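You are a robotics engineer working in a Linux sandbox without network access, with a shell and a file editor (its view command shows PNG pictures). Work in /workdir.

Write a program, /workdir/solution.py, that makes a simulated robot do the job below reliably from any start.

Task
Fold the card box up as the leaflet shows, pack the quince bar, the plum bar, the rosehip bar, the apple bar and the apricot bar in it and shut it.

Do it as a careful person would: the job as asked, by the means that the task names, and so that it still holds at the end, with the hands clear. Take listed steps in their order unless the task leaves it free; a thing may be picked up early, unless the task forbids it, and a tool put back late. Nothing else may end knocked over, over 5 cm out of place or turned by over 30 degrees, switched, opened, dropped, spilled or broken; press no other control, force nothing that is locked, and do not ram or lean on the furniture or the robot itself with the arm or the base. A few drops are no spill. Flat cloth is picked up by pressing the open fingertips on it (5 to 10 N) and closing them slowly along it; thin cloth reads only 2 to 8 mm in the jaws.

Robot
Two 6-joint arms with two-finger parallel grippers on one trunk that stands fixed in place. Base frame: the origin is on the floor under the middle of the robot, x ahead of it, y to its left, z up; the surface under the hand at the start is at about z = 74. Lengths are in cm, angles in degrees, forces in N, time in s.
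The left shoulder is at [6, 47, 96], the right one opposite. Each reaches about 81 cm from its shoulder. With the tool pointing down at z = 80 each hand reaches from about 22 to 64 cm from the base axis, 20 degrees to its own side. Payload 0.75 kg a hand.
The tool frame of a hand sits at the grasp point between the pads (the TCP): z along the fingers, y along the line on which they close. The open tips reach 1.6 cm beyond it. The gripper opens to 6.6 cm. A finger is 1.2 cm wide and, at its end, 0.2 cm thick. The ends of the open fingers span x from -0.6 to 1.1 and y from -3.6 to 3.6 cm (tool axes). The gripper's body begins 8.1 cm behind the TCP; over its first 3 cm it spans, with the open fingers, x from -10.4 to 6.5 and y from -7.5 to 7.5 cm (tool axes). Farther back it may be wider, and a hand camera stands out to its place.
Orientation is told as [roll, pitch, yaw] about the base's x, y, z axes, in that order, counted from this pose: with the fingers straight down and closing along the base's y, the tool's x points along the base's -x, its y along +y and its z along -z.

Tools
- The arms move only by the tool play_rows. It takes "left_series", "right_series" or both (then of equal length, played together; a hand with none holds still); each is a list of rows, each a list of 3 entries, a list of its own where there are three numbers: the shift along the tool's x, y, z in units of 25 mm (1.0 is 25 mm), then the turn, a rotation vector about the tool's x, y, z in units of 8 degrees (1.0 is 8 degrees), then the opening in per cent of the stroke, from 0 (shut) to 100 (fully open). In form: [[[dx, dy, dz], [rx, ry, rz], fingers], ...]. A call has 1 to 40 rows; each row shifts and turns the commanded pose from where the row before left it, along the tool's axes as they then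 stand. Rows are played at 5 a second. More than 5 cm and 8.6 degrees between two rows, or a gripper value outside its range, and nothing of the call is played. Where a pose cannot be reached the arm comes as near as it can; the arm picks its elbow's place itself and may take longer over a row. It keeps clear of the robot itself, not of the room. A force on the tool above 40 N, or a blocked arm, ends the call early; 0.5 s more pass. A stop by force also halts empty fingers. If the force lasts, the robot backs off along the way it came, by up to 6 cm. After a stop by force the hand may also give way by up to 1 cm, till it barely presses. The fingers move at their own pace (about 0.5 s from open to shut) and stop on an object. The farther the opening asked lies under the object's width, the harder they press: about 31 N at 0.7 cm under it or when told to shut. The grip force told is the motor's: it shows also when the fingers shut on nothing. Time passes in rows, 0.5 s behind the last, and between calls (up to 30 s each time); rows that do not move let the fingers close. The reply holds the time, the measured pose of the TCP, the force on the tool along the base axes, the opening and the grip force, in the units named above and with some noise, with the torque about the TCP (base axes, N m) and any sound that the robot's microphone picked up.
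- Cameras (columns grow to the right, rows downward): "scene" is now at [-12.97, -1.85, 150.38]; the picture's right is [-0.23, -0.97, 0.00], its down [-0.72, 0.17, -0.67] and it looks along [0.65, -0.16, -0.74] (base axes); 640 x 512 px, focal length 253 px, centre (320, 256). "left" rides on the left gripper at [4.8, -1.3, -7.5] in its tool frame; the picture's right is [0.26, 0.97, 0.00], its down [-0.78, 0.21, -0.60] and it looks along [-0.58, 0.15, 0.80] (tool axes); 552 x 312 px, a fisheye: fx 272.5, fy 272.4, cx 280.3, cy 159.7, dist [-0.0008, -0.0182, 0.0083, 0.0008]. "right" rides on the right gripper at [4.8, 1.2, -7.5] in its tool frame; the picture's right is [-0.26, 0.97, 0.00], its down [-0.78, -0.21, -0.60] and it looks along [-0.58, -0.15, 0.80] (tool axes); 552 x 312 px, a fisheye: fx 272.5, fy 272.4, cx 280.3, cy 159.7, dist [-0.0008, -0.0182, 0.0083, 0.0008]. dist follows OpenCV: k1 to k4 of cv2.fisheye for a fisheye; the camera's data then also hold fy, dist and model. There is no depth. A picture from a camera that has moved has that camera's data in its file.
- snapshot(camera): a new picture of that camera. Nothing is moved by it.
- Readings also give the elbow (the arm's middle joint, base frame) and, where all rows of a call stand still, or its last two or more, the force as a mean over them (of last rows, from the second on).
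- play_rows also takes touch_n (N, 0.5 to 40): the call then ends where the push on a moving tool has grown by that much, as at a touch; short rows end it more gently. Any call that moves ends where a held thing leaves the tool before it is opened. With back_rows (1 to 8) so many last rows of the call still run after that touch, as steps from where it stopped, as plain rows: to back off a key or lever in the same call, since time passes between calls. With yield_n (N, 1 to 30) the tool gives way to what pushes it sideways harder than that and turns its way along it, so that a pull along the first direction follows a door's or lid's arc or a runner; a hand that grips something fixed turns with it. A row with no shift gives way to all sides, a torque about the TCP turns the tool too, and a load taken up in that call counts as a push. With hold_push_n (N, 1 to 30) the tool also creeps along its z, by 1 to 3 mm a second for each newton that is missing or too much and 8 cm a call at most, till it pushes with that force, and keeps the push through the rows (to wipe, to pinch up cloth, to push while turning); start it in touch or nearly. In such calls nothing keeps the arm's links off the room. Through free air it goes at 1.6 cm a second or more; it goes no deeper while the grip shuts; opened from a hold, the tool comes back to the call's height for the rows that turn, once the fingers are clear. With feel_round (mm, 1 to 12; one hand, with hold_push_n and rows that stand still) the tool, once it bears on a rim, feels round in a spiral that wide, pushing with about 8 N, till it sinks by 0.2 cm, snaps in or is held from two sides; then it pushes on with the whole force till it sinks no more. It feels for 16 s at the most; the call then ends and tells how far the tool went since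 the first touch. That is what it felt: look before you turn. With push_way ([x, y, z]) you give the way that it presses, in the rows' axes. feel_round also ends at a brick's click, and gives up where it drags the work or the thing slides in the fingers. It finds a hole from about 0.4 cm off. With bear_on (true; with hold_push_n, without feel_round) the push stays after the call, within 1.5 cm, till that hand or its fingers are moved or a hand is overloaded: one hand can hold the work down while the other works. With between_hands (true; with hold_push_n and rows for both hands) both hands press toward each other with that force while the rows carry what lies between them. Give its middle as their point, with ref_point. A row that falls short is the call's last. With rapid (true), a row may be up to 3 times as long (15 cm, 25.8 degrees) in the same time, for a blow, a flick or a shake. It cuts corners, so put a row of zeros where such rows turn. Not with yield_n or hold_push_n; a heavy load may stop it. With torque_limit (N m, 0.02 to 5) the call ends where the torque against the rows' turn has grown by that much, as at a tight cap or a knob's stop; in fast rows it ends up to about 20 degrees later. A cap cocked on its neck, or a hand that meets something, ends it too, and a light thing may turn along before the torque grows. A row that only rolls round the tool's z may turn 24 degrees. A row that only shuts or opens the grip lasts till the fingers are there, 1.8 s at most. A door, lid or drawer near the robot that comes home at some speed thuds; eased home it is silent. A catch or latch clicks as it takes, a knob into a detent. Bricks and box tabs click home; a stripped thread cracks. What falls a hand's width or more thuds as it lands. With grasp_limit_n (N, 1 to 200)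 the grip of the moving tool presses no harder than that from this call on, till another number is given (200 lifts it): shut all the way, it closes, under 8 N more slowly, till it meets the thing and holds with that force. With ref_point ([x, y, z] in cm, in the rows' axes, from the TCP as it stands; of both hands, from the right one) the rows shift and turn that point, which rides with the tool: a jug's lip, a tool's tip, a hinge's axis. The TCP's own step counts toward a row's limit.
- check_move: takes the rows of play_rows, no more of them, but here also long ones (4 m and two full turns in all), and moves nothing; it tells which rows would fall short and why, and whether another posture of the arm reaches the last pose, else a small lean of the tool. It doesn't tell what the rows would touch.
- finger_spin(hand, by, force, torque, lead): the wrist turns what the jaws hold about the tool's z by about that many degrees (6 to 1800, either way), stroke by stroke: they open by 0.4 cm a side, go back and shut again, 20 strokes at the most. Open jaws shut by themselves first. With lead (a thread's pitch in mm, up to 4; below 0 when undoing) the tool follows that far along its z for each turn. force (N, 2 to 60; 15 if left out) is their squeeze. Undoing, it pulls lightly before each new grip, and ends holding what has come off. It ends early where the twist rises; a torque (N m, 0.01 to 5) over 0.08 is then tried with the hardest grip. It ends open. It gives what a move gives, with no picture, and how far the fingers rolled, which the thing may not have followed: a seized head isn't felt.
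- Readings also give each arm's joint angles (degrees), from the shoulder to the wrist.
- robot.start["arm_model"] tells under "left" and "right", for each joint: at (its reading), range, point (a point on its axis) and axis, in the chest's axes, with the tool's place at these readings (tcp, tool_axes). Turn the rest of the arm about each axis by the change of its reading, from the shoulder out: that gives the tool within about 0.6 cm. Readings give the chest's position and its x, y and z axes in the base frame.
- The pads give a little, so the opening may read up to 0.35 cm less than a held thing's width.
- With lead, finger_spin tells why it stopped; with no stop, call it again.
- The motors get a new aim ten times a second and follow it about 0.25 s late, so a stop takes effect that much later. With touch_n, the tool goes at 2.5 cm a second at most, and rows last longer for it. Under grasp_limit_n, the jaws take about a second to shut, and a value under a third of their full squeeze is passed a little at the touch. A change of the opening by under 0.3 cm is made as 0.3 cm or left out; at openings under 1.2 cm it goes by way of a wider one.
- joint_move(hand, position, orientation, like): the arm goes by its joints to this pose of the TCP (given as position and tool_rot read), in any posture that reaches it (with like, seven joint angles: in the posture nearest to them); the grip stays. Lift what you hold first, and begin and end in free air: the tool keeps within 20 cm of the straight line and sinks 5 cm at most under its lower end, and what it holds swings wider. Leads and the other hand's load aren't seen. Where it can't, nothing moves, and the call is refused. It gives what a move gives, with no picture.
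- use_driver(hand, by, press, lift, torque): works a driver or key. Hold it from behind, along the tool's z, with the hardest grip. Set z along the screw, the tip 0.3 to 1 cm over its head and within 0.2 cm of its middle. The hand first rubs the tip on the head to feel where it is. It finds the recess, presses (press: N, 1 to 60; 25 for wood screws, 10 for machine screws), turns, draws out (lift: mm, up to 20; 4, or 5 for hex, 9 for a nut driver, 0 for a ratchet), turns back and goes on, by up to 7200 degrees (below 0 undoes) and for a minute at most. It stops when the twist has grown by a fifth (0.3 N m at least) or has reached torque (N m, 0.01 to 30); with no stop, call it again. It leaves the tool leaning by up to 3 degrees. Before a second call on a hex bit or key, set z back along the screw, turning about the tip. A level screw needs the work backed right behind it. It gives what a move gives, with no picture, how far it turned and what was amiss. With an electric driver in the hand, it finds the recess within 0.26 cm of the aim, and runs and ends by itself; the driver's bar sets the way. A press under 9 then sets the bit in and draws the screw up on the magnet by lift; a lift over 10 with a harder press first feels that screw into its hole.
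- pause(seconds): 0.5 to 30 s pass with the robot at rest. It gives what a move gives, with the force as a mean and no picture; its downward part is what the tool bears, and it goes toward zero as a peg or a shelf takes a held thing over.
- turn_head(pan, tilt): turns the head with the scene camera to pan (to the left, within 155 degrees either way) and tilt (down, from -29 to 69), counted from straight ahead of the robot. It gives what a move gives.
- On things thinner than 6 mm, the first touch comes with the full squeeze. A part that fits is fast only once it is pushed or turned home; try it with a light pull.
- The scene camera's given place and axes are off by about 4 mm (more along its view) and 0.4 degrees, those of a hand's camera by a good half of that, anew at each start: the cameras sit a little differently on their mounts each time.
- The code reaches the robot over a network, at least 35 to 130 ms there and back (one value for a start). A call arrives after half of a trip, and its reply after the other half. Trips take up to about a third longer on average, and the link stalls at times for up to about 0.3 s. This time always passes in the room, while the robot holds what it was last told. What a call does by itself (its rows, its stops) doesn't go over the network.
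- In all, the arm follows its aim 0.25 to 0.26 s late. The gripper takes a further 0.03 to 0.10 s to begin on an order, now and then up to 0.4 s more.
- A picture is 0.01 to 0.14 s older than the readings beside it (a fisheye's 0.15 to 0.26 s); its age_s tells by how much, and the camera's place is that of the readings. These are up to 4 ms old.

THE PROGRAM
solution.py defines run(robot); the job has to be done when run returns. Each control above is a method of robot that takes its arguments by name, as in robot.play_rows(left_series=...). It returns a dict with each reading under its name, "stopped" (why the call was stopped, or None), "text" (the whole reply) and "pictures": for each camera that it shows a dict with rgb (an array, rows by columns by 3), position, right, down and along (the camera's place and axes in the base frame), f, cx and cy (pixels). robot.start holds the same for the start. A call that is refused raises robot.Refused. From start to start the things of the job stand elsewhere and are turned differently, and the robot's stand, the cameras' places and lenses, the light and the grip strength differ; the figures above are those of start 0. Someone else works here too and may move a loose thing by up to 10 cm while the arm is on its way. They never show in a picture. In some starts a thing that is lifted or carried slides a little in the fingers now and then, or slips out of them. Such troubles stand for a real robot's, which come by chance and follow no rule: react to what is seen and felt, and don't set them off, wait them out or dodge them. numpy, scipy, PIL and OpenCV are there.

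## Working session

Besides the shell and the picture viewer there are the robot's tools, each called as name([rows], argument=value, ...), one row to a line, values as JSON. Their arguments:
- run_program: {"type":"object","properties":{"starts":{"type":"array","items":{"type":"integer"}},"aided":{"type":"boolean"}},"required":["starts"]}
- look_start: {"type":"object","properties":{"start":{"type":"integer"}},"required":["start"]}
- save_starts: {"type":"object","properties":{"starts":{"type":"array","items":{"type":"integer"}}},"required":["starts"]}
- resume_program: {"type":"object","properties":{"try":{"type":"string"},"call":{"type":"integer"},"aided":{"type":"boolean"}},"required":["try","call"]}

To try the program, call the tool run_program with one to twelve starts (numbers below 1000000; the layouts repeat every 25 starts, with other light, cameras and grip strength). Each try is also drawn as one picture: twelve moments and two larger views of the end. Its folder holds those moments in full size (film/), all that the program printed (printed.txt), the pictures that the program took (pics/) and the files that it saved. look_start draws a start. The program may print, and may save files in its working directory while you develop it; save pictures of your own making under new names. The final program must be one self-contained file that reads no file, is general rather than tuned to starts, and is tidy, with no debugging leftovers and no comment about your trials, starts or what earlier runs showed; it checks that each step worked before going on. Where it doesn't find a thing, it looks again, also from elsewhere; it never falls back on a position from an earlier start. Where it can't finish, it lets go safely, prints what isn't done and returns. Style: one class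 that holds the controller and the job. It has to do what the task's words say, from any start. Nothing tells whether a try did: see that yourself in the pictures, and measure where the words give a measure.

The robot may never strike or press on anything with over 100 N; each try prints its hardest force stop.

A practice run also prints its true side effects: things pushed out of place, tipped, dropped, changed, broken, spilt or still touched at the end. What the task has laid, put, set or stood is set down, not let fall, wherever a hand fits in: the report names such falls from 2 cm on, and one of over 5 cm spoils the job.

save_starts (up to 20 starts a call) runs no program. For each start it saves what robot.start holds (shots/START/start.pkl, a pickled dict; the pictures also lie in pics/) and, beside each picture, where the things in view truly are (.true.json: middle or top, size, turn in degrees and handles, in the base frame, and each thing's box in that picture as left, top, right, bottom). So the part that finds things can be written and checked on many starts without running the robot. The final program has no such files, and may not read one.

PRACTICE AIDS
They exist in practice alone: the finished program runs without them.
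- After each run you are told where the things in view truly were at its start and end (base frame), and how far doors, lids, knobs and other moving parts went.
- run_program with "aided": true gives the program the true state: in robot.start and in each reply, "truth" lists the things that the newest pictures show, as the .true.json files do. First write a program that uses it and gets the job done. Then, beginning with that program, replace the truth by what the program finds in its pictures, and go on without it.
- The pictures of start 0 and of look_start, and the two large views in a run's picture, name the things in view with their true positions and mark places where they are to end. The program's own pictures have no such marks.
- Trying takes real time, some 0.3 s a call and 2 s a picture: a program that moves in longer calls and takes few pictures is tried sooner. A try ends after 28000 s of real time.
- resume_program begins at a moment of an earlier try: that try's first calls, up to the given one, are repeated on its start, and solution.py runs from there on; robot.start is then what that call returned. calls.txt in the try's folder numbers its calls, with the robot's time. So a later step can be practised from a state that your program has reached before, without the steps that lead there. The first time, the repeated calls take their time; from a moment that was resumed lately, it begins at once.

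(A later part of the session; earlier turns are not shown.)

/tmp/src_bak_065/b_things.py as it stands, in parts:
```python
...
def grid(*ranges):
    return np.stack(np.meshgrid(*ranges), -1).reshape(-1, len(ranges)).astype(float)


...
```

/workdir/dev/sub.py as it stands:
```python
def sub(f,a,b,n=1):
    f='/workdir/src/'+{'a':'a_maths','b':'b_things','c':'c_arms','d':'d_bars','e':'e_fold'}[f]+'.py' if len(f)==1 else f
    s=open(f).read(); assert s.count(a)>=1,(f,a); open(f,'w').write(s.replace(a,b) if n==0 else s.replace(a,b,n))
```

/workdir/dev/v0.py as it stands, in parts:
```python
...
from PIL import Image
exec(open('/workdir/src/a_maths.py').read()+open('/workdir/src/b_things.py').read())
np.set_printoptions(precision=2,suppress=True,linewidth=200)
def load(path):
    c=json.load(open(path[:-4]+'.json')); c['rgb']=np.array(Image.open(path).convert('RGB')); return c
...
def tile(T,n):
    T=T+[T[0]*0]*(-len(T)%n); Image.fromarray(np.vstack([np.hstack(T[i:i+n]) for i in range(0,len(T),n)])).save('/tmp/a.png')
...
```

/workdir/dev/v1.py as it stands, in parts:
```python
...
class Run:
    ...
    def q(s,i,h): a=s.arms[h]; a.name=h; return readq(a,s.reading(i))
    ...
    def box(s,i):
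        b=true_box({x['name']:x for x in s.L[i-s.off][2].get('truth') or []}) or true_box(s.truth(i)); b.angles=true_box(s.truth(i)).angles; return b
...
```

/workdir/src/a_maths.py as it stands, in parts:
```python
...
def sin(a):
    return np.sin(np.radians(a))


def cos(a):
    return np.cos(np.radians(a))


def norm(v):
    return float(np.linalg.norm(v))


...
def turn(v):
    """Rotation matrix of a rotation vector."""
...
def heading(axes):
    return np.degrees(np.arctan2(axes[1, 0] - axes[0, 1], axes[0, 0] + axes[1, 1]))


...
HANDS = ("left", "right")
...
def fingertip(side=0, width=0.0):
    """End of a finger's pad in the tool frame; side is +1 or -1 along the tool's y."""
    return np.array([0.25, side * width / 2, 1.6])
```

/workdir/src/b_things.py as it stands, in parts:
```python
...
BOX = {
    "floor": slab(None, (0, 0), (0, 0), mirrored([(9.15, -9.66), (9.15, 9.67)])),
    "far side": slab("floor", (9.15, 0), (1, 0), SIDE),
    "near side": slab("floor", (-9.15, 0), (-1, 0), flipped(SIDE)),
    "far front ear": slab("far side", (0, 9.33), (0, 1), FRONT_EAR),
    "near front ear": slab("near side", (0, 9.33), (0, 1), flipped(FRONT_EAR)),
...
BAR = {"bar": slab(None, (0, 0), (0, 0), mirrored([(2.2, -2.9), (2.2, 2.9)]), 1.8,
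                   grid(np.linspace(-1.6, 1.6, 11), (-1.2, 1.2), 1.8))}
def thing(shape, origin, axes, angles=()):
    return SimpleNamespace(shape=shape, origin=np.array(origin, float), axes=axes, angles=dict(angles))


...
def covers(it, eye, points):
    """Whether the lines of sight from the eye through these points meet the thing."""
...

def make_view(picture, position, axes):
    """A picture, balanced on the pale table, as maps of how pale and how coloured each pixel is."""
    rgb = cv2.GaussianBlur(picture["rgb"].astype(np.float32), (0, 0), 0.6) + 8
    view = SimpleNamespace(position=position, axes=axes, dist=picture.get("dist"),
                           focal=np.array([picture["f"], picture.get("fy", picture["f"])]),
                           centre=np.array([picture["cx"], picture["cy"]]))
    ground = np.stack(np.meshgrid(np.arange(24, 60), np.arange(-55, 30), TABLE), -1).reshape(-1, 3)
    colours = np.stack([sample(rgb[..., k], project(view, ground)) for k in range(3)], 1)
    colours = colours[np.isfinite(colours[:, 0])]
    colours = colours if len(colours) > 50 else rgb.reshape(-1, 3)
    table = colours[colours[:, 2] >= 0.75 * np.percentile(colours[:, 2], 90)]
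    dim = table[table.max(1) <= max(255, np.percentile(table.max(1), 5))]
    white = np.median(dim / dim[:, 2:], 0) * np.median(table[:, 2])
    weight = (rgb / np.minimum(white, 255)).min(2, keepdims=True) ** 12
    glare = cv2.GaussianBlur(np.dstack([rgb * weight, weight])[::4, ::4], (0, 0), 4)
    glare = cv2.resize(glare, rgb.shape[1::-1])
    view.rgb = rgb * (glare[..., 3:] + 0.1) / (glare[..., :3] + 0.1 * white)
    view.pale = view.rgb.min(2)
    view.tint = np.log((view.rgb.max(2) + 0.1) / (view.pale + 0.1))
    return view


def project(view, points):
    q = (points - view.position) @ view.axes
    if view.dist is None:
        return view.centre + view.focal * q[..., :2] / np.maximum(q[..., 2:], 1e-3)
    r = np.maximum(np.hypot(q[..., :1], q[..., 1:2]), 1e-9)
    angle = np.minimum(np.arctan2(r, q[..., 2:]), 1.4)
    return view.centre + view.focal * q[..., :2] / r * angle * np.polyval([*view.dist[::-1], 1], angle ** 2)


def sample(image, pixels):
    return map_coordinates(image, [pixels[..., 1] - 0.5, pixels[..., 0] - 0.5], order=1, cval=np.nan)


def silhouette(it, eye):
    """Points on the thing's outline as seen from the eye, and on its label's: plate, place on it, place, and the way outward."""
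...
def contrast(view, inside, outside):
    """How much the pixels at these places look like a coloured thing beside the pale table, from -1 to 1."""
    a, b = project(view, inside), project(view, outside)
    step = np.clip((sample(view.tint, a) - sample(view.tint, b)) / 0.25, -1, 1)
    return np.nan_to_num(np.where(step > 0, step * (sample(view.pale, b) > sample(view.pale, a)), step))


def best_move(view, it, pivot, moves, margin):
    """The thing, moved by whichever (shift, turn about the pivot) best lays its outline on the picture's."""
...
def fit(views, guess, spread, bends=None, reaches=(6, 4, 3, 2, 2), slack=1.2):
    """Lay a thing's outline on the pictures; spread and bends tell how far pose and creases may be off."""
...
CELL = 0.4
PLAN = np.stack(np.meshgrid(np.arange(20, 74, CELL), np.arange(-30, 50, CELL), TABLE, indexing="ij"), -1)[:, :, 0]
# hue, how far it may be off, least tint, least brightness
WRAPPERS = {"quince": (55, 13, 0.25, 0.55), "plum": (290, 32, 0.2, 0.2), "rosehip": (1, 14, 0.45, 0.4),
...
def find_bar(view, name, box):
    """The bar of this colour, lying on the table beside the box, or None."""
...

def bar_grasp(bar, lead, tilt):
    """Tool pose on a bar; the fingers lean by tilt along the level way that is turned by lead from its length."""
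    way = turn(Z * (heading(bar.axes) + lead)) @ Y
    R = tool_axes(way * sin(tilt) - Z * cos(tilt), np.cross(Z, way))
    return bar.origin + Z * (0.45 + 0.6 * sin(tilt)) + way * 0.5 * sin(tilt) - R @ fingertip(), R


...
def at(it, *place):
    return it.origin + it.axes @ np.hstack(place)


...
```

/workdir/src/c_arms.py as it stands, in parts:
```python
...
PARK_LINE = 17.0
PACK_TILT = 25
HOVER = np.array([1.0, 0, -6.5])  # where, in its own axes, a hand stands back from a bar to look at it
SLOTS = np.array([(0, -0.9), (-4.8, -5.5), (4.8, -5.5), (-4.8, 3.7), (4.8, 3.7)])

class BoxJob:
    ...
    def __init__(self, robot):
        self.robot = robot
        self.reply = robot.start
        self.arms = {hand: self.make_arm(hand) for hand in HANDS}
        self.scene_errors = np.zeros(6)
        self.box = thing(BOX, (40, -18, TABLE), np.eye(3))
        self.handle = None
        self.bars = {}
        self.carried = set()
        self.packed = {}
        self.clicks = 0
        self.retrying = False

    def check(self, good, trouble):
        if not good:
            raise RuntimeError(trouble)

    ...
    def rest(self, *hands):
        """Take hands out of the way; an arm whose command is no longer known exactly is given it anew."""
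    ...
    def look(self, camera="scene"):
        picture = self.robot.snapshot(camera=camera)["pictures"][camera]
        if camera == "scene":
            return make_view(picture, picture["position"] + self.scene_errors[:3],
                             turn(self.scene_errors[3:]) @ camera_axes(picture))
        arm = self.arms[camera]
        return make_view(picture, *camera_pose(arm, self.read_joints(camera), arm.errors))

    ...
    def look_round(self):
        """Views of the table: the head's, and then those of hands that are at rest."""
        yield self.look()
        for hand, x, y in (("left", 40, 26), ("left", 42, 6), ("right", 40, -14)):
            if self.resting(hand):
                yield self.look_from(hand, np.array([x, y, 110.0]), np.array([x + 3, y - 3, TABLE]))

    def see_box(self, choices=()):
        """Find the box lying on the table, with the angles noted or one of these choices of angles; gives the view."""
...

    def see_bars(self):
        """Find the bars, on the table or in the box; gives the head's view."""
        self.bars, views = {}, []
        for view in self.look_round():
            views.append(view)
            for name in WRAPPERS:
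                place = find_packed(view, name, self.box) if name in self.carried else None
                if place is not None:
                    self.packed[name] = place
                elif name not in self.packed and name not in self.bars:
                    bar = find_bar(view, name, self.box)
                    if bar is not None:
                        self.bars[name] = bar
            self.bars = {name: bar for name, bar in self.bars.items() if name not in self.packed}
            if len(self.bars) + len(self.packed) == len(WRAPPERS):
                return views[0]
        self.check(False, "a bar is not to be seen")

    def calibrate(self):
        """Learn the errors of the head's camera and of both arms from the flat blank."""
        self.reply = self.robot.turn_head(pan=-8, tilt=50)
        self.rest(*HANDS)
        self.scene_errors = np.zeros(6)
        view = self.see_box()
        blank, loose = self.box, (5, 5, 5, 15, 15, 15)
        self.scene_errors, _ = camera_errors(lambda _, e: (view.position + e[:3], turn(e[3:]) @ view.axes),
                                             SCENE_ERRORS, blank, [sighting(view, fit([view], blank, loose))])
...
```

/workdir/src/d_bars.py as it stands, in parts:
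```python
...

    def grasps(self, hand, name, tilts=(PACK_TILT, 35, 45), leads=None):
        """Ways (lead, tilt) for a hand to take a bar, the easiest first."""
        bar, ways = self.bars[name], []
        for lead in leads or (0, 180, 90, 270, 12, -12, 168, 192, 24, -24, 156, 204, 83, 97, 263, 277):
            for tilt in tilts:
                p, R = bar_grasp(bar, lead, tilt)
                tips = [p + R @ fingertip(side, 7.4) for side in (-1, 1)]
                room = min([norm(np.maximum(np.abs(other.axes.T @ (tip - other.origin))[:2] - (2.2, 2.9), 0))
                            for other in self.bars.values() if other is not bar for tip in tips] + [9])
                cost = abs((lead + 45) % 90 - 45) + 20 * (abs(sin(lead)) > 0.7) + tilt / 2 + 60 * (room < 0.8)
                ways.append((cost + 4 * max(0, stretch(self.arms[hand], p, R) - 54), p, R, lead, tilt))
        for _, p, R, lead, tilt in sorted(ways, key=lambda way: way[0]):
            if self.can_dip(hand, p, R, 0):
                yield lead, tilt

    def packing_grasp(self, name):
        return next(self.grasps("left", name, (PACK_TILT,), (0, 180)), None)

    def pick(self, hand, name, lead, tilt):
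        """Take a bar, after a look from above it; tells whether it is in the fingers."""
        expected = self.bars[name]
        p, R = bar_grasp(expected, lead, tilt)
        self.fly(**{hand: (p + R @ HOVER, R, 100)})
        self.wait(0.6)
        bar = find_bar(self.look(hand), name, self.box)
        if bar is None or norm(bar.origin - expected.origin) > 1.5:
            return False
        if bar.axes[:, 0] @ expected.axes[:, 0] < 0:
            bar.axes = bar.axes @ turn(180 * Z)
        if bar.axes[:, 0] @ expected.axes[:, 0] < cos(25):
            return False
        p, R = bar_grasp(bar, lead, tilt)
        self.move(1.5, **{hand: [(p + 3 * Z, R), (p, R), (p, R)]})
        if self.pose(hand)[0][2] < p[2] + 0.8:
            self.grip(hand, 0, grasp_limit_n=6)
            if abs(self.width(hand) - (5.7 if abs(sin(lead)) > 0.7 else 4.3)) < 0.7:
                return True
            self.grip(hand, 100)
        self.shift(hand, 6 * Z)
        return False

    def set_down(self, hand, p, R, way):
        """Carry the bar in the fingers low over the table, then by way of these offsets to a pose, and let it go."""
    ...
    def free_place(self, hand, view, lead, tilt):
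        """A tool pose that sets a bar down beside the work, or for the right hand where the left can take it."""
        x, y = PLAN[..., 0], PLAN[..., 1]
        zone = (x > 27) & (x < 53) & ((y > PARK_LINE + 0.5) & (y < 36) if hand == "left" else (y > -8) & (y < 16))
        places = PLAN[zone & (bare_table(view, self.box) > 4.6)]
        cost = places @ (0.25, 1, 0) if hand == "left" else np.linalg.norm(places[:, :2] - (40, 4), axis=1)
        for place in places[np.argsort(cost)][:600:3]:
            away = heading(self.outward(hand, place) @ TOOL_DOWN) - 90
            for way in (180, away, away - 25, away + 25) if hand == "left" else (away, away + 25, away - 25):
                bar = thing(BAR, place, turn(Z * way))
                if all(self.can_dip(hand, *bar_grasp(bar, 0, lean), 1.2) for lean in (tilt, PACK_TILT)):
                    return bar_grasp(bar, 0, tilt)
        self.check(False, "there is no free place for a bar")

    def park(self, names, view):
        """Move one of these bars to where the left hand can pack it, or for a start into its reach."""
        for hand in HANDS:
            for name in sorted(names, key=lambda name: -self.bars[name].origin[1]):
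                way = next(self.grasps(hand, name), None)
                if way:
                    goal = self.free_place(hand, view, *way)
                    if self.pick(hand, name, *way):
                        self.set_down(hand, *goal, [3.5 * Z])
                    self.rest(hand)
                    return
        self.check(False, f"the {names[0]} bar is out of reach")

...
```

View /tmp/a.png

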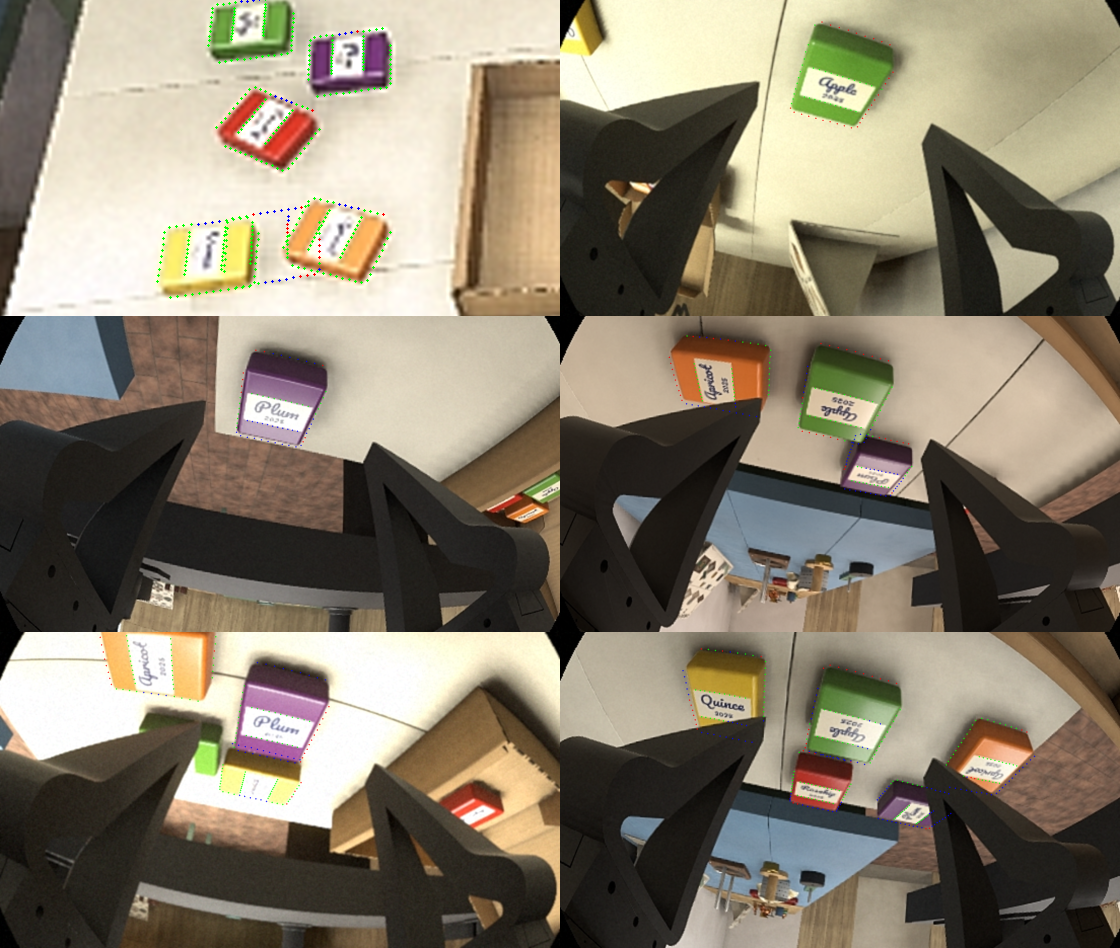

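```bash
cd /workdir && cp -r src /tmp/src_bak_066 && python3 - <<'E'
exec(open('dev/sub.py').read())
s=open('src/b_things.py').read()
a=s.index('# hue, how far it may be off'); b=s.index('def bar_grasp')
new='''# each wrapper's hue, how far it may be off, its least tint and its least brightness
WRAPPERS = {"quince": (55, 20, 0.12, 0.55), "plum": (290, 32, 0.2, 0.2), "rosehip": (1, 14, 0.3, 0.4),
            "apple": (100, 27, 0.15, 0.3), "apricot": (28, 13, 0.25, 0.6)}


def fit_bar(view, middle):
    """The bar that lies about here, with a score from 0 to 2 of how well its outline and label show."""
    tints = np.nan_to_num(sample(view.tint, project(view, middle + grid(range(-2, 3), range(-2, 3), 1.8))))
    gain = 0.45 / np.clip(np.percentile(tints, 80), 0.15, 0.45)  # glare washes a wrapper's colour out
    view = SimpleNamespace(**{**vars(view), "tint": view.tint * gain, "pale": view.pale ** gain})
    zoom = view.focal[0] / norm(middle - view.position)
    reaches = np.round(np.maximum(zoom * np.array([0.5, 0.3, 0.2]), (3, 2, 2)))
    moves, bars = grid(np.arange(-2, 2.1, 0.5), np.arange(-2, 2.1, 0.5), 0, 0, 0, (-15, 0, 15)), []
    for yaw in (0, 45, 90, 135):
        guess = best_move(view, thing(BAR, middle, turn(Z * yaw)), middle, moves, 0.5)
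        bars.append(fit([view], guess, (1, 1, 0, 0, 0, 15), None, reaches, max(1.2, 0.1 * zoom)))
        _, _, points, outs = silhouette(bars[-1], view.position)
        outline, label = np.split(contrast(view, points - outs / 2, points + outs / 2), [-len(BAR["bar"].label)])
        bars[-1].score = len(bars[-1].matched) / len(points) + (outline.mean() + label.reshape(2, -1).mean(1).min()) / 2
    return max(bars, key=lambda bar: bar.score)


def find_bars(view, box):
    """The bars on the table beside the box; one bar may be found more than once."""
    points, bars = PLAN + 1.3 * Z, []
    hsv = cv2.cvtColor(view.rgb.astype(np.float32), cv2.COLOR_RGB2HSV)
    for hue, off, tint, bright in WRAPPERS.values():
        wrapper = (np.abs((hsv[..., 0] - hue + 180) % 360 - 180) < off) & (view.tint > tint) & (hsv[..., 2] > bright)
        shown = np.nan_to_num(sample(wrapper * 1.0, project(view, points)))
        shown[shown > 0] *= ~covers(box, view.position, points[shown > 0])
        blobs = cv2.GaussianBlur(shown, (0, 0), 2.2 / CELL) - cv2.GaussianBlur(shown, (0, 0), 5 / CELL)
        for _ in range(6):
            if blobs.max() > 0.04:
                near = np.linalg.norm(PLAN - PLAN[np.unravel_index(blobs.argmax(), blobs.shape)], axis=2) < 4.5
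                bars.append(fit_bar(view, np.average(PLAN[near], 0, shown[near] + 1e-9)))
                blobs[near] = 0
    return [bar for bar in bars if bar.score > 1]


def clearance(bar, point):
    """How far a point lies beside a bar."""
    return norm(np.maximum(np.abs(bar.axes.T @ (point - bar.origin))[:2] - (2.2, 2.9), 0))


def distinct(bars):
    """These bars, the clearest first, without those that would lie within a clearer one."""
    kept = []
    for bar in sorted(bars, key=lambda bar: -bar.score):
        if all(clearance(other, at(bar, 0, v, 0)) > 0.2 for other in kept for v in (-2, 0, 2)):
            kept.append(bar)
    return kept


def find_packed(view, box):
    """Where bars lie in the box, in its axes; their white labels stand out on the card."""
    places, found = grid(np.arange(-7.6, 8.1, CELL), np.arange(-8.4, 7.7, CELL), 2.1), []
    pixels = project(view, box.origin + places @ box.axes.T)
    white = places[(sample(view.tint, pixels) < 0.2) & (sample(view.pale, pixels) > 0.5), :2]
    while len(white):
        near = np.linalg.norm(white - white[:, None], axis=2) < 2.4
        if near.sum(1).max() * CELL ** 2 < 2.5:
            break
        found.append(white[near[near.sum(1).argmax()]].mean(0))
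        white = white[np.linalg.norm(white - found[-1], axis=1) > 3.2]
    return found


def bare_table(view, things):
    """For each cell of the plan, how far it is to the next thing or table edge."""
    pixels = project(view, PLAN)
    bare = (sample(view.pale, pixels) > 0.4) & (sample(view.tint, pixels) < 0.17)
    for it in things:
        bare[bare] = ~covers(it, view.position, PLAN[bare])
    return cv2.distanceTransform(cv2.medianBlur(bare.astype(np.uint8), 5), cv2.DIST_L2, 5) * CELL


'''
open('src/b_things.py','w').write(s[:a]+new+s[b:])

s=open('src/c_arms.py').read()
a=s.index('    def see_bars(self):'); b=s.index('    def calibrate(self):')
new='''    def see_bars(self):
        """Find the bars, in the box and on the table; gives the head's view."""
        views, found, packed = [], [], []
        for view in self.look_round():
            views.append(view)
            found = distinct(found + find_bars(view, self.box))
            packed = packed if len(views) > 1 else find_packed(view, self.box)
            if len(packed) >= min(len(self.packed), len(WRAPPERS) - len(found)):
                self.packed = packed
            self.bars = found[:max(0, len(WRAPPERS) - len(self.packed))]
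            if len(self.bars) + len(self.packed) >= len(WRAPPERS):
                break
        return views[0]

'''
open('src/c_arms.py','w').write(s[:a]+new+s[b:])
sub('c','''        self.bars = {}
        self.carried = set()
        self.packed = {}
''','''        self.bars = []
        self.packed = []
''')
sub('c','SLOTS = np.array([(0, -0.9), (-4.8, -5.5), (4.8, -5.5), (-4.8, 3.7), (4.8, 3.7)])','SLOTS = np.array([(0, -0.4), (-4.8, -5), (4.8, -5), (-4.8, 4.2), (4.8, 4.2)])')

sub('d','def grasps(self, hand, name, tilts','def grasps(self, hand, bar, tilts')
sub('d','        bar, ways = self.bars[name], []\n','        ways = []\n')
sub('d','''                tips = [p + R @ fingertip(side, 7.4) for side in (-1, 1)]
                room = min([norm(np.maximum(np.abs(other.axes.T @ (tip - other.origin))[:2] - (2.2, 2.9), 0))
                            for other in self.bars.values() if other is not bar for tip in tips] + [9])
                cost = abs((lead + 45) % 90 - 45) + 20 * (abs(sin(lead)) > 0.7) + tilt / 2 + 60 * (room < 0.8)
''','''                tight = any(clearance(other, p + R @ fingertip(side, 7.4)) < 0.8
                            for other in self.bars if other is not bar for side in (-1, 1))
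                cost = abs((lead + 45) % 90 - 45) + 20 * (abs(sin(lead)) > 0.7) + tilt / 2 + 60 * tight
''')
sub('d','''    def packing_grasp(self, name):
        return next(self.grasps("left", name, (PACK_TILT,), (0, 180)), None)

    def pick(self, hand, name, lead, tilt):
        """Take a bar, after a look from above it; tells whether it is in the fingers."""
        expected = self.bars[name]
''','''    def packing_grasp(self, bar):
        return next(self.grasps("left", bar, (PACK_TILT,), (0, 180)), None)

    def pick(self, hand, expected, lead, tilt):
        """Take a bar, after a look from above it; tells whether it is in the fingers."""
''')
sub('d','''        bar = find_bar(self.look(hand), name, self.box)
        if bar is None or norm(bar.origin - expected.origin) > 1.5:
            return False
        if bar.axes[:, 0] @ expected.axes[:, 0] < 0:
            bar.axes = bar.axes @ turn(180 * Z)
        if bar.axes[:, 0] @ expected.axes[:, 0] < cos(25):
            return False
''','''        bar = fit_bar(self.look(hand), expected.origin)
        if bar.axes[:, 0] @ expected.axes[:, 0] < 0:
            bar.axes = bar.axes @ turn(180 * Z)
        if bar.score < 0.75 or norm(bar.origin - expected.origin) > 1.5 or bar.axes[:, 0] @ expected.axes[:, 0] < cos(25):
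            return False
''')
sub('d','''        places = PLAN[zone & (bare_table(view, self.box) > 4.6)]
        cost = places @ (0.25, 1, 0) if hand == "left" else np.linalg.norm(places[:, :2] - (40, 4), axis=1)
        for place in places[np.argsort(cost)][:600:3]:
''','''        room = bare_table(view, [self.box, *self.bars])
        cost = PLAN @ (0.25, 1, 0) if hand == "left" else np.linalg.norm(PLAN[..., :2] - (40, 4), axis=2)
        cost, free = cost + 6 * np.maximum(0, 5.4 - room), zone & (room > 4.6)
        for place in PLAN[free][np.argsort(cost[free])][:600:3]:
''')
s=open('src/d_bars.py').read()
a=s.index('    def park(self')
new='''    def park(self, bars, view):
        """Move one of these bars to where the left hand can pack it, or for a start into its reach."""
        for hand in HANDS:
            for bar in sorted(bars, key=lambda bar: -bar.origin[1]):
                way = next(self.grasps(hand, bar), None)
                if way:
                    goal = self.free_place(hand, view, *way)
                    if self.pick(hand, bar, *way):
                        self.set_down(hand, *goal, [3.5 * Z])
                    self.rest(hand)
                    return
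        self.check(False, "a bar is out of reach")

    def clear_work_area(self):
        for _ in range(14):
            view = self.see_bars()
            astray = [bar for bar in self.bars if bar.origin[1] < PARK_LINE or not self.packing_grasp(bar)]
            if not astray:
                return
            self.park(astray, view)
        self.check(False, "bars still lie where the box is to be folded")

    def free_slot(self):
        """The next place in the box for a bar: on the floor, or if no room is left there, on another bar."""
        taken = np.reshape(self.packed, (-1, 2))
        for slot in SLOTS:
            gaps = np.abs(taken - slot)
            if np.all((gaps[:, 0] > 4) & (gaps[:, 1] > 3) | (gaps[:, 0] > 6.5) | (gaps[:, 1] > 6.5)):
                return np.r_[slot, 0.3]
        return np.r_[min(taken, key=lambda place: np.linalg.norm(SLOTS - place, axis=1).min()), 2.1]

    def pack(self):
        for _ in range(14):
            self.see_box()
            view = self.see_bars()
            if len(self.packed) >= len(WRAPPERS):
                return
            self.check(self.bars, "a bar is not to be seen")
            ready = [bar for bar in self.bars if self.packing_grasp(bar)]
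            if not ready:
                self.park(self.bars, view)
                continue
            bar, slot = min(ready, key=lambda bar: bar.origin[1]), self.free_slot()
            outside = self.box.axes @ Y * (14.5 - slot[1])
            if self.pick("left", bar, *self.packing_grasp(bar)):
                self.set_down("left", *bar_grasp(thing(BAR, at(self.box, slot), self.box.axes), 180, PACK_TILT),
                              [outside + (3.8 - slot[2]) * Z, outside + (5.9 - slot[2]) * Z, (5.9 - slot[2]) * Z])
                self.packed.append(slot[:2])
            self.rest("left")
        self.check(False, "not all bars are in the box")
'''
open('src/d_bars.py','w').write(s[:a]+new)
E
cat > /tmp/t2.py <<'E'
exec(open('/workdir/dev/v1.py').read())
B=pickle.load(open('/tmp/B.pkl','rb')); bad=0; n=0; errs=[]
for tag,c,p,ax,(o,bax,ang),bars,kind in B:
    if kind not in('head',): continue
    v=make_view(c,p,ax); box=thing(BOX,o,bax,ang); P=find_packed(v,box)
    T=[(bax.T@(b[0]-o))[:2] for b in bars.values()]; T=[t for t in T if abs(t).max()<9]
    n+=1
    if len(T)!=len(P): print(tag,len(T),len(P),np.round(P,1).tolist())
    else: errs+=[min(norm(t-q) for q in P) for t in T]
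print(n,np.percentile(errs,(50,90,100)))
E
python3 /tmp/t2.py
```

```text
066_start15:385 0 5 [[-2.0, -5.2], [-4.0, 0.0], [0.2, -0.6], [-5.9, 3.0], [-5.7, -3.4]]
066_start4:389 0 6 [[-2.0, -6.4], [-4.0, -1.2], [0.6, -1.2], [-3.6, 2.9], [-5.7, -4.9], [1.5, -5.2]]
066_start4:410 1 2 [[-2.8, -6.6], [-0.1, -0.6]]
066_start4:420 1 2 [[-2.4, -6.8], [-0.0, -0.6]]
066_start4:430 1 2 [[-2.8, -6.5], [-0.1, -0.6]]
066_start4:440 1 2 [[-2.8, -6.6], [-0.1, -0.6]]
066_start4:450 1 2 [[-2.8, -6.5], [-0.1, -0.6]]
066_start4:464 1 2 [[-0.1, -0.6], [-3.3, -6.5]]
066_start4:481 2 3 [[-4.8, -5.7], [0.0, -0.6], [-4.8, 2.9]]
066_start4:498 3 4 [[4.4, -6.2], [-4.8, -5.8], [0.0, -0.6], [-5.0, 2.8]]
151 [0.24 0.41 0.52]
```

```bash
cd /workdir && cat > /tmp/t1.py <<'E'
exec(open('/workdir/dev/v1.py').read())
B=pickle.load(open('/tmp/B.pkl','rb')); T=[]
tags=['066_start15:385','066_start4:389','066_start4:498',[b[0] for b in B if b[0].startswith('066_start4') and b[-1]=='head'][-1]]
for tag in tags:
    _,c,p,ax,(o,bax,ang),bars,kind=[b for b in B if b[0]==tag][0]; v=make_view(c,p,ax)
    m=project(v,o).astype(int); sl=np.s_[m[1]-42:m[1]+42,m[0]-50:m[0]+50]
    up=lambda a: cv2.resize(np.clip(a,0,255).astype(np.uint8),(300,250),interpolation=cv2.INTER_NEAREST)
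    T+=[up(c['rgb'][sl]),up(v.rgb[sl]*220),up(np.dstack([v.tint[sl]*500]*3)),up(np.dstack([v.pale[sl]*220]*3))]
    print(v.tint[m[1]+2,m[0]-30:m[0]+30:2].round(2)); print(c['rgb'][m[1]+2,m[0]-30:m[0]+30:6].tolist())
tile(T,4)
E
python3 /tmp/t1.py
```

```text
[0.2  0.37 0.52 0.31 0.31 0.31 0.3  0.26 0.24 0.22 0.19 0.17 0.17 0.17 0.17 0.18 0.18 0.18 0.17 0.16 0.16 0.17 0.17 0.18 0.19 0.19 0.2  0.21 0.28 0.29]
[[191, 176, 138], [201, 176, 132], [222, 198, 147], [233, 219, 168], [236, 226, 178], [239, 226, 176], [238, 226, 176], [236, 223, 174], [236, 222, 171], [239, 221, 170]]
[0.4  0.39 0.38 0.36 0.34 0.29 0.23 0.22 0.2  0.17 0.15 0.12 0.12 0.14 0.13 0.13 0.14 0.15 0.14 0.13 0.13 0.13 0.12 0.12 0.13 0.14 0.16 0.15 0.17 0.18]
[[200, 160, 110], [252, 211, 152], [255, 236, 175], [254, 234, 178], [255, 245, 189], [255, 245, 185], [251, 237, 175], [250, 234, 175], [255, 242, 180], [255, 237, 178]]
[0.41 0.41 0.39 0.38 0.35 0.31 0.25 0.24 0.23 0.26 0.24 0.55 0.43 0.39 0.08 0.04 0.04 0.04 0.26 0.31 0.32 0.51 0.35 0.34 0.31 0.31 0.3  0.29 0.31 0.3 ]
[[192, 158, 106], [247, 202, 146], [255, 235, 174], [249, 222, 160], [255, 174, 153], [255, 249, 235], [255, 191, 171], [198, 126, 87], [252, 212, 154], [255, 225, 163]]
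[0.4  0.41 0.39 0.4  0.37 0.36 0.34 0.32 0.32 0.34 0.37 0.4  0.26 0.24 0.16 0.15 0.15 0.16 0.21 0.27 0.3  0.48 0.35 0.34 0.31 0.3  0.28 0.26 0.25 0.25]
[[220, 181, 129], [240, 196, 140], [255, 218, 158], [238, 197, 144], [255, 225, 203], [255, 212, 199], [255, 216, 198], [184, 117, 81], [255, 214, 156], [253, 216, 159]]
```

View /tmp/a.png

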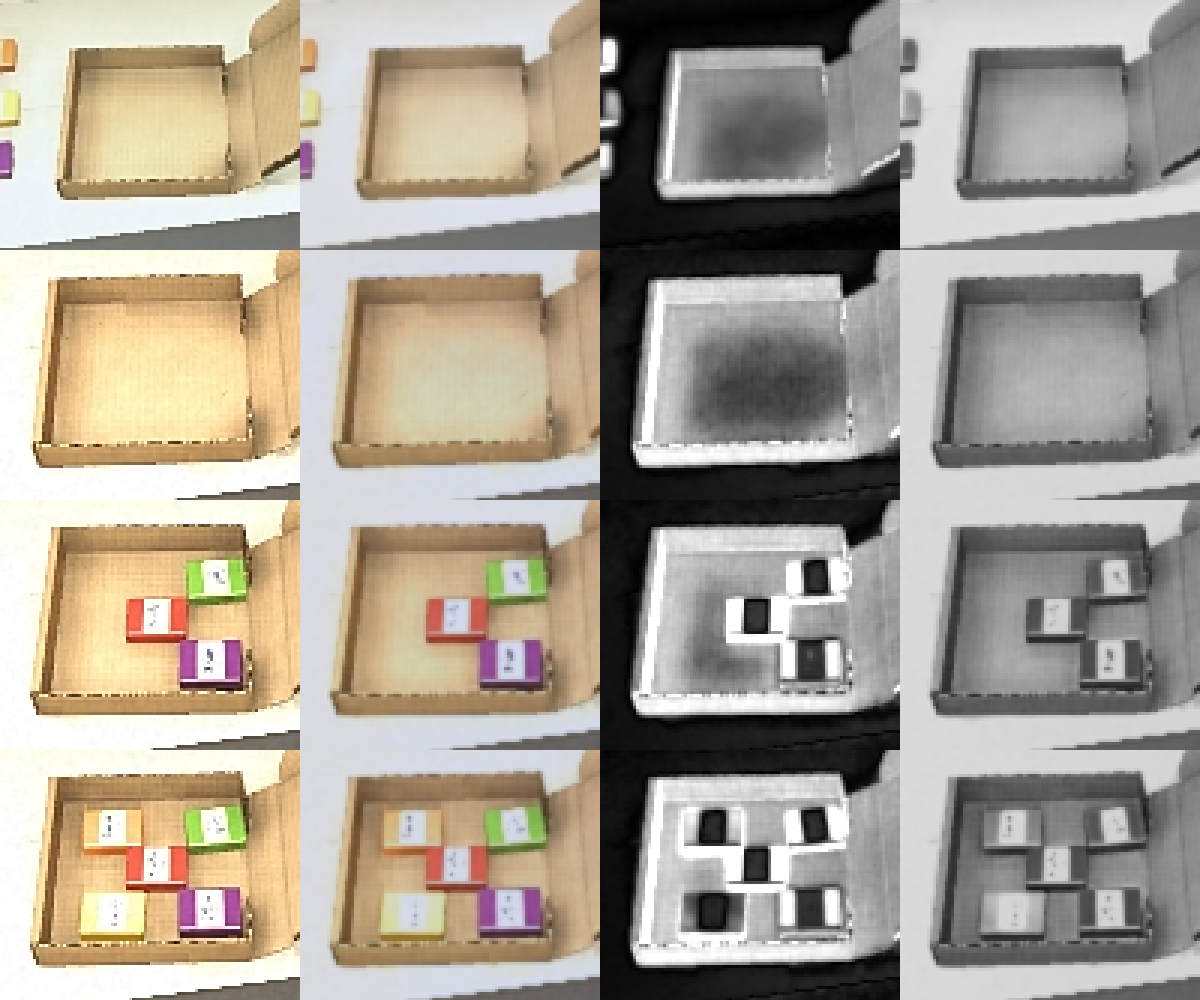

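```bash
cd /workdir && python3 - <<'E'
exec(open('dev/sub.py').read())
sub('b',"    weight = (rgb / np.minimum(white, 255)).min(2, keepdims=True) ** 12\n","""    bright = rgb / np.minimum(white, 255)
    weight = (bright.min(2, keepdims=True) ** 2 / bright.max(2, keepdims=True)) ** 12
""")
E
python3 /tmp/t2.py; python3 /tmp/t1.py | grep -v '\[\['; cat > dev/b3.py <<'E'
exec(open('/workdir/dev/v1.py').read())
from multiprocessing import Pool
B=pickle.load(open('/tmp/B.pkl','rb'))
def one(b):
    tag,c,p,ax,(o,bax,ang),bars,kind=b; v=make_view(c,p,ax); box=thing(BOX,o,bax,ang); out=[]; used=set()
    if kind=='hover':
        k=min(bars,key=lambda k:norm(project(v,bars[k][0])-(290,90))); F=[fit_bar(v,bars[k][0]*(1,1,0)+(.4,-.4,74))]
    else: F=distinct(find_bars(v,box))
    for f in F:
        k=min(bars,key=lambda k:norm((bars[k][0]-f.origin)[:2])); d=(f.origin-bars[k][0])[:2]; ok=norm(d)<2 and k not in used
        if ok: used.add(k)
        out.append((tag,kind,k if ok else None,f.score,f.origin[:2],d,(heading(f.axes)-bars[k][1]+90)%180-90))
    for k in bars:
        if k not in used and kind in('start','head') and abs(bax.T@(bars[k][0]-o))[:2].max()>9: out.append((tag,kind,k,None,bars[k][0][:2],0,0))
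    return out
with Pool(2) as P: R=sum(P.map(one,[b for b in B if b[-1] in sys.argv[1:]]),[])
for kind in sys.argv[1:]:
    K=[r for r in R if r[1]==kind]; tr=[r for r in K if r[2] and r[3]]; fa=[r for r in K if not r[2]]
    print(kind,'true',len(tr),np.percentile([r[3] for r in tr],(0,1,5,25,50)),'err',np.percentile([norm(r[5]) for r in tr],(50,90,99,100)),'yaw',np.percentile([abs(r[6]) for r in tr],(50,90,99,100)))
    print('   low',*['%s %s %.2f;'%(r[0],r[2],r[3]) for r in sorted(tr,key=lambda r:r[3])[:5]])
    print('   false',*['%s %s %.2f;'%(r[0],r[4].round(),r[3]) for r in sorted(fa,key=lambda r:-r[3])[:7]])
    print('   missed',*['%s %s %s;'%(r[0],r[2],r[4].round()) for r in K if r[2] and not r[3]][:12])
E
time OMP_NUM_THREADS=1 python3 dev/b3.py start head high hover 2>&1 | cut -c1-600
```

```text
065_start0:381 0 2 [[-4.5, 1.2], [-4.1, -3.0]]
066_start15:385 0 5 [[-2.4, -5.2], [-5.2, 0.0], [-2.4, 2.7], [-6.6, 3.7], [-1.2, -1.1]]
066_start15:398 1 2 [[-0.1, -0.9], [-5.9, 2.6]]
066_start15:404 1 2 [[-0.1, -0.9], [-5.9, 2.7]]
066_start15:417 2 3 [[-0.1, -0.9], [-4.3, -5.3], [-5.7, 2.9]]
066_start15:430 3 4 [[-0.4, -0.9], [-6.1, 2.3], [-4.8, -5.2], [4.7, -5.0]]
066_start15:444 3 4 [[-0.4, -0.9], [-6.2, 2.3], [-4.8, -5.2], [4.6, -5.0]]
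066_start4:389 0 6 [[-2.4, -6.4], [-4.4, -1.2], [0.4, -0.5], [-4.0, 3.3], [1.0, -4.8], [-6.4, -4.5]]
066_start4:410 1 4 [[-3.2, -6.5], [-0.1, -0.6], [-5.0, 3.2], [-5.9, -3.2]]
066_start4:420 1 4 [[-2.9, -6.6], [-0.0, -0.6], [-4.8, 3.2], [-5.8, -3.5]]
066_start4:430 1 4 [[-2.8, -6.6], [-0.1, -0.6], [-5.0, 3.2], [-5.6, -3.5]]
066_start4:440 1 4 [[-3.2, -6.5], [-0.1, -0.6], [-4.9, 3.2], [-5.5, -3.4]]
066_start4:450 1 4 [[-3.2, -6.5], [-0.1, -0.6], [-5.0, 3.2], [-5.6, -3.3]]
066_start4:464 1 4 [[-3.2, -6.5], [-0.0, -0.6], [-5.0, 3.2], [-5.8, -3.2]]
066_start4:481 2 3 [[-4.8, 2.9], [0.0, -0.6], [-4.3, -5.7]]
066_start4:498 3 4 [[4.4, -6.2], [-4.8, -5.8], [0.0, -0.6], [-5.1, 3.0]]
151 [0.24 0.41 0.88]
[0.18 0.35 0.5  0.3  0.29 0.3  0.28 0.25 0.23 0.21 0.19 0.17 0.17 0.17 0.18 0.18 0.19 0.19 0.18 0.17 0.17 0.18 0.18 0.19 0.19 0.19 0.2  0.21 0.28 0.29]
[0.38 0.37 0.35 0.34 0.32 0.27 0.21 0.2  0.18 0.16 0.14 0.12 0.12 0.13 0.13 0.12 0.14 0.15 0.14 0.13 0.13 0.13 0.12 0.13 0.13 0.14 0.16 0.15 0.16 0.17]
[0.39 0.38 0.37 0.36 0.32 0.29 0.23 0.21 0.21 0.24 0.22 0.53 0.41 0.37 0.08 0.04 0.04 0.04 0.24 0.29 0.3  0.49 0.33 0.32 0.29 0.29 0.28 0.26 0.28 0.28]
[0.38 0.39 0.38 0.38 0.35 0.34 0.32 0.3  0.3  0.32 0.35 0.38 0.24 0.22 0.14 0.14 0.15 0.15 0.19 0.24 0.28 0.46 0.33 0.32 0.29 0.28 0.26 0.24 0.23 0.23]
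start true 420 [1.02 1.44 1.75 1.84 1.87] err [0.28 0.51 1.18 1.47] yaw [ 1.16  2.81  5.12 11.5 ]
   low s7 quince 1.02; s13 apricot 1.08; s138 apricot 1.35; s124 apricot 1.38; s1 apricot 1.43;
   false
   missed s4 plum [64. 11.]; s109 apricot [61. 10.]; s113 apricot [59. -2.]; s129 plum [64. 11.]; s196 rosehip [58.  9.];
head true 566 [1.02 1.17 1.78 1.85 1.87] err [0.19 0.36 0.43 0.49] yaw [1.36 3.28 4.75 6.08]
   low 066_start4:389 quince 1.02; 066_start4:430 quince 1.07; 066_start4:420 quince 1.10; 066_start4:440 quince 1.11; 066_start4:450 quince 1.12;
   false
   missed
high true 22 [1.25 1.25 1.29 1.65 1.68] err [0.42 0.5  0.63 0.63] yaw [0.53 1.39 2.64 2.94]
   low 066_start4:396 apricot 1.25; 066_start4:457 apricot 1.28; 066_start1:433 apple 1.46; 066_start1:420 apricot 1.51; 066_start1:433 rosehip 1.52;
   false
   missed
hover true 127 [0.63 1.13 1.21 1.41 1.47] err [0.23 0.47 1.19 1.29] yaw [ 0.47  1.73  2.84 13.45]
   low 066_start4:103 apricot 0.63; 066_start23:420 plum 1.12; 066_start9:473 plum 1.15; 066_start9:415 apple 1.15; 066_start4:427 plum 1.16;
   false 066_start10:408 [55. 29.] 0.12;
   missed
real	1m13.677s
user	2m21.934s
sys	0m1.942s
```

```bash
cd /workdir && cat > /tmp/t3.py <<'E'
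exec(open('/workdir/dev/v1.py').read())
src=open('/workdir/src/b_things.py').read(); mv=src[src.index('def make_view'):src.index('def project')]
old="    weight = (bright.min(2, keepdims=True) ** 2 / bright.max(2, keepdims=True)) ** 12\n"
V={'old':"    weight = (rgb/white).min(2, keepdims=True) ** 12\n",
   'min':"    weight = bright.min(2, keepdims=True) ** 12\n",
   'neu17':"    low=bright.min(2,keepdims=True); weight = np.minimum(low,1.05) ** 12*np.exp(-(np.log(bright.max(2,keepdims=True)/low)/.17)**4)\n",
   'neu14':"    low=bright.min(2,keepdims=True); weight = np.minimum(low,1.1) ** 12*np.exp(-(np.log(bright.max(2,keepdims=True)/low)/.14)**4)\n",
   'neu12':"    low=bright.min(2,keepdims=True); weight = low ** 12*np.exp(-(np.log(bright.max(2,keepdims=True)/low)/.12)**4)\n"}
B=[b for b in pickle.load(open('/tmp/B.pkl','rb')) if b[-1] in('start','head')]
for k,new in V.items():
    exec(mv.replace(old,new)); card=[]; tab=[]; lab=[]; q=[]; bad=0
    for tag,c,p,ax,(o,bax,ang),bars,kind in B:
        v=make_view(c,p,ax); box=thing(BOX,o,bax,ang)
        T=[(bax.T@(b[0]-o)) for b in bars.values()]; T=[t for t in T if abs(t[:2]).max()<9]
        if kind=='head':
            bad+=len(find_packed(v,box))!=len(T)
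            if not T: card.append(np.percentile(sample(v.tint,project(v,o+grid(range(-6,7),range(-7,7),.3)@bax.T)),2))
            for t in T: lab.append(np.median(sample(v.tint,project(v,o+(t+grid((-1,0,1),(-.6,0,.6),.9))@bax.T))))
            G=grid(range(30,55),range(28,33),74); tab.append(np.median(sample(v.tint,project(v,G))))
        if tag in('066_start4:389','066_start15:52','s190','s15','066_start1:64'): q.append(float(fit_bar(v,bars['quince'][0]*(1,1,0)+74*Z).score))
    print(k,'bad',bad,'card',np.percentile(card,(0,10,50)),'label',np.percentile(lab,(50,90,100)),'table',np.percentile(tab,(50,90,100)),'quince',np.round(q,2))
E
python3 /tmp/t3.py
```

```text
old bad 12 card [0.08 0.24 0.26] label [0.08 0.16 0.19] table [0.02 0.07 0.1 ] quince [1.76 1.08 1.83 1.78 0.72]
min bad 10 card [0.13 0.24 0.27] label [0.07 0.1  0.18] table [0.02 0.03 0.05] quince [1.77 1.88 1.87 1.84 1.37]
neu17 bad 8 card [0.15 0.25 0.27] label [0.08 0.11 0.18] table [0.02 0.03 0.06] quince [1.76 1.88 1.86 1.81 1.36]
neu14 bad 10 card [0.15 0.25 0.27] label [0.08 0.11 0.18] table [0.02 0.03 0.06] quince [1.73 1.88 1.82 1.77 1.35]
neu12 bad 13 card [0.15 0.25 0.27] label [0.08 0.11 0.18] table [0.02 0.04 0.06] quince [1.69 1.88 1.75 1.74 1.32]
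```

```bash
cd /workdir && python3 - <<'E'
exec(open('dev/sub.py').read())
sub('b',"""    bright = rgb / np.minimum(white, 255)
    weight = (bright.min(2, keepdims=True) ** 2 / bright.max(2, keepdims=True)) ** 12
""","    weight = (rgb / np.minimum(white, 255)).min(2, keepdims=True) ** 12\n")
E
cat > /tmp/t3.py <<'E'
exec(open('/workdir/dev/v1.py').read())
from scipy.ndimage import grey_opening,grey_closing
B=[b for b in pickle.load(open('/tmp/B.pkl','rb')) if b[-1] in('start','head')]
def fp(view, box, mode):
    places, found = grid(np.arange(-8.4, 8.5, CELL), np.arange(-8.4, 8.5, CELL), 2.1), []
    pixels = project(view, box.origin + places @ box.axes.T)
    tint,pale=[np.nan_to_num(sample(im,pixels)).reshape(43,43) for im in(view.tint,view.pale)]
    k,r,t=mode[1:]
    m=(pale>r*grey_opening(pale,k))&(tint<t) if mode[0]=='p' else (grey_closing(tint,k)-tint>r)&(tint<t)
    white=places[m.ravel(),:2]; areas=[]
    while len(white):
        near = np.linalg.norm(white - white[:, None], axis=2) < 2.4
        if near.sum(1).max() * CELL ** 2 < .5: break
        areas.append(near.sum(1).max() * CELL ** 2)
        found.append(white[near[near.sum(1).argmax()]].mean(0))
        white = white[np.linalg.norm(white - found[-1], axis=1) > 3.2]
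    return found,areas
V=[]
for tag,c,p,ax,(o,bax,ang),bars,kind in B:
    T=[(bax.T@(b[0]-o))[:2] for b in bars.values()]; V.append((tag,make_view(c,p,ax),thing(BOX,o,bax,ang),[t for t in T if abs(t).max()<9]))
for mode in [('p',13,1.15,.22),('p',13,1.2,.25),('p',13,1.25,.25),('p',15,1.2,.25),('t',13,.08,.22),('t',13,.1,.25),('t',15,.1,.25)]:
    tr=[];fa=[]
    for tag,v,box,T in V:
        P,A=fp(v,box,mode)
        for t in T: tr.append((max([a for p,a in zip(P,A) if norm(p-t)<1.5]+[0]),tag))
        fa+=[(a,tag,p.round()) for p,a in zip(P,A) if all(norm(p-t)>=1.5 for t in T)]
    print(mode,'true',[(round(float(a),1),t) for a,t in sorted(tr)[:3]],np.median([a for a,_ in tr]),'false',[(round(float(a),1),t,p.tolist()) for a,t,p in sorted(fa,key=lambda f:-f[0])[:3]])
E
python3 /tmp/t3.py
```

```text
('p', 13, 1.15, 0.22) true [(7.5, '066_start9:451'), (7.7, '066_start22:456'), (7.7, '066_start22:470')] 10.240000000000002 false [(16.3, 's0', [2.0, 7.0]), (13.1, '066_start15:398', [-6.0, 3.0]), (12.8, '066_start15:404', [-6.0, 3.0])]
('p', 13, 1.2, 0.25) true [(0.0, '065_start6:465'), (0.0, '065_start6:491'), (0.0, '066_start22:443')] 10.400000000000002 false [(17.1, '066_start15:398', [-6.0, 3.0]), (17.0, '066_start15:404', [-6.0, 2.0]), (16.8, '066_start15:430', [-6.0, 3.0])]
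('p', 13, 1.25, 0.25) true [(0.0, '065_start6:465'), (0.0, '065_start6:491'), (5.8, '066_start9:464')] 10.400000000000002 false [(16.6, '066_start22:417', [-6.0, -1.0]), (15.7, 's0', [2.0, 7.0]), (15.7, '066_start4:481', [-5.0, 3.0])]
('p', 15, 1.2, 0.25) true [(0.0, '065_start6:465'), (0.0, '065_start6:491'), (0.0, '066_start22:443')] 10.400000000000002 false [(17.4, '066_start15:404', [-6.0, 3.0]), (17.3, '066_start15:398', [-6.0, 3.0]), (17.1, '066_start22:417', [-6.0, -2.0])]
('t', 13, 0.08, 0.22) true [(7.5, '066_start9:451'), (7.7, '066_start22:456'), (7.7, '066_start22:470')] 10.240000000000002 false [(16.3, 's103', [6.0, 5.0]), (15.8, 's104', [6.0, -2.0]), (14.2, 's0', [-4.0, 4.0])]
('t', 13, 0.1, 0.25) true [(0.0, '065_start6:491'), (0.0, '066_start22:443'), (0.0, '066_start22:443')] 10.400000000000002 false [(16.8, '066_start15:398', [-6.0, 2.0]), (16.8, '066_start15:404', [-6.0, 2.0]), (16.3, '066_start15:444', [-6.0, 2.0])]
('t', 15, 0.1, 0.25) true [(0.0, '065_start6:465'), (0.0, '065_start6:491'), (0.0, '066_start22:443')] 10.400000000000002 false [(17.1, '066_start15:398', [-6.0, 3.0]), (17.1, '066_start15:404', [-6.0, 3.0]), (17.0, '066_start15:430', [-6.0, 3.0])]
```

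```bash
cd /workdir && cat > /tmp/t3.py <<'E'
exec(open('/workdir/dev/v1.py').read())
B=[b for b in pickle.load(open('/tmp/B.pkl','rb')) if b[-1] in('start','head')]
def fp(view, box, lim):
    places, found = grid(np.arange(-7.2, 7.3, CELL), np.arange(-7.2, 7.3, CELL), 2.1), []
    spots = np.array([grid((-1.2, 0, 1.2), (-2, 0, 2), 0) @ turn(Z * yaw) for yaw in range(0, 180, 20)])
    tint = sample(view.tint, project(view, box.origin + (places[:, None, None] + spots) @ box.axes.T))
    label = tint[..., 3:6].max(2)
    steps = np.nan_to_num(np.log((np.minimum(tint[..., :3], tint[..., 6:]).min(2) + lim) / (label + lim)) * (label < 0.25)).max(1)
    A=[]
    while steps.max() > 0.02:
        found.append(places[steps.argmax(), :2]); A.append(steps.max())
        steps[np.linalg.norm(places[:, :2] - found[-1], axis=1) < 4] = 0
    return found,A
V=[]
for tag,c,p,ax,(o,bax,ang),bars,kind in B:
    T=[(bax.T@(b[0]-o))[:2] for b in bars.values()]; V.append((tag,make_view(c,p,ax),thing(BOX,o,bax,ang),[t for t in T if abs(t).max()<9]))
for mode in [.05,.1,.3]:
    tr=[];fa=[];e=[]
    for tag,v,box,T in V:
        P,A=fp(v,box,mode)
        for t in T: tr.append((max([a for p,a in zip(P,A) if norm(p-t)<1.5]+[0]),tag)); e.append(min([norm(p-t) for p in P]+[9]))
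        fa+=[(a,tag,p.round()) for p,a in zip(P,A) if all(norm(p-t)>=1.5 for t in T)]
    print(mode,'true',[(round(float(a),2),t) for a,t in sorted(tr)[:4]],np.median([a for a,_ in tr]),np.percentile(e,(50,90,100)),'false',[(round(float(a),2),t,p.tolist()) for a,t,p in sorted(fa,key=lambda f:-f[0])[:4]])
E
python3 /tmp/t3.py
```

```text
0.05 true [(0.46, '066_start4:511'), (0.46, '066_start4:524'), (0.46, '066_start4:552'), (0.47, '066_start4:538')] 1.6131365 [0.39 0.67 0.96] false [(1.24, '066_start9:470', [-5.0, -0.0]), (1.23, '066_start9:495', [-5.0, -0.0]), (1.23, '066_start9:476', [-5.0, -0.0]), (1.22, '066_start9:482', [-5.0, -0.0])]
0.1 true [(0.35, '066_start4:511'), (0.35, '066_start4:524'), (0.35, '066_start4:552'), (0.36, '066_start4:538')] 1.39126 [0.32 0.65 0.96] false [(1.12, '066_start9:470', [-5.0, -0.0]), (1.12, '066_start9:495', [-5.0, -0.0]), (1.11, '066_start9:476', [-5.0, -0.0]), (1.1, '066_start9:482', [-5.0, -0.0])]
0.3 true [(0.18, '066_start4:524'), (0.18, '066_start4:511'), (0.18, '066_start4:538'), (0.18, '066_start4:552')] 0.8910918 [0.29 0.58 0.96] false [(0.82, '066_start9:495', [-5.0, -0.0]), (0.81, '066_start9:470', [-5.0, -0.0]), (0.81, '066_start9:476', [-5.0, -0.0]), (0.8, '066_start9:482', [-5.0, -0.0])]
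```

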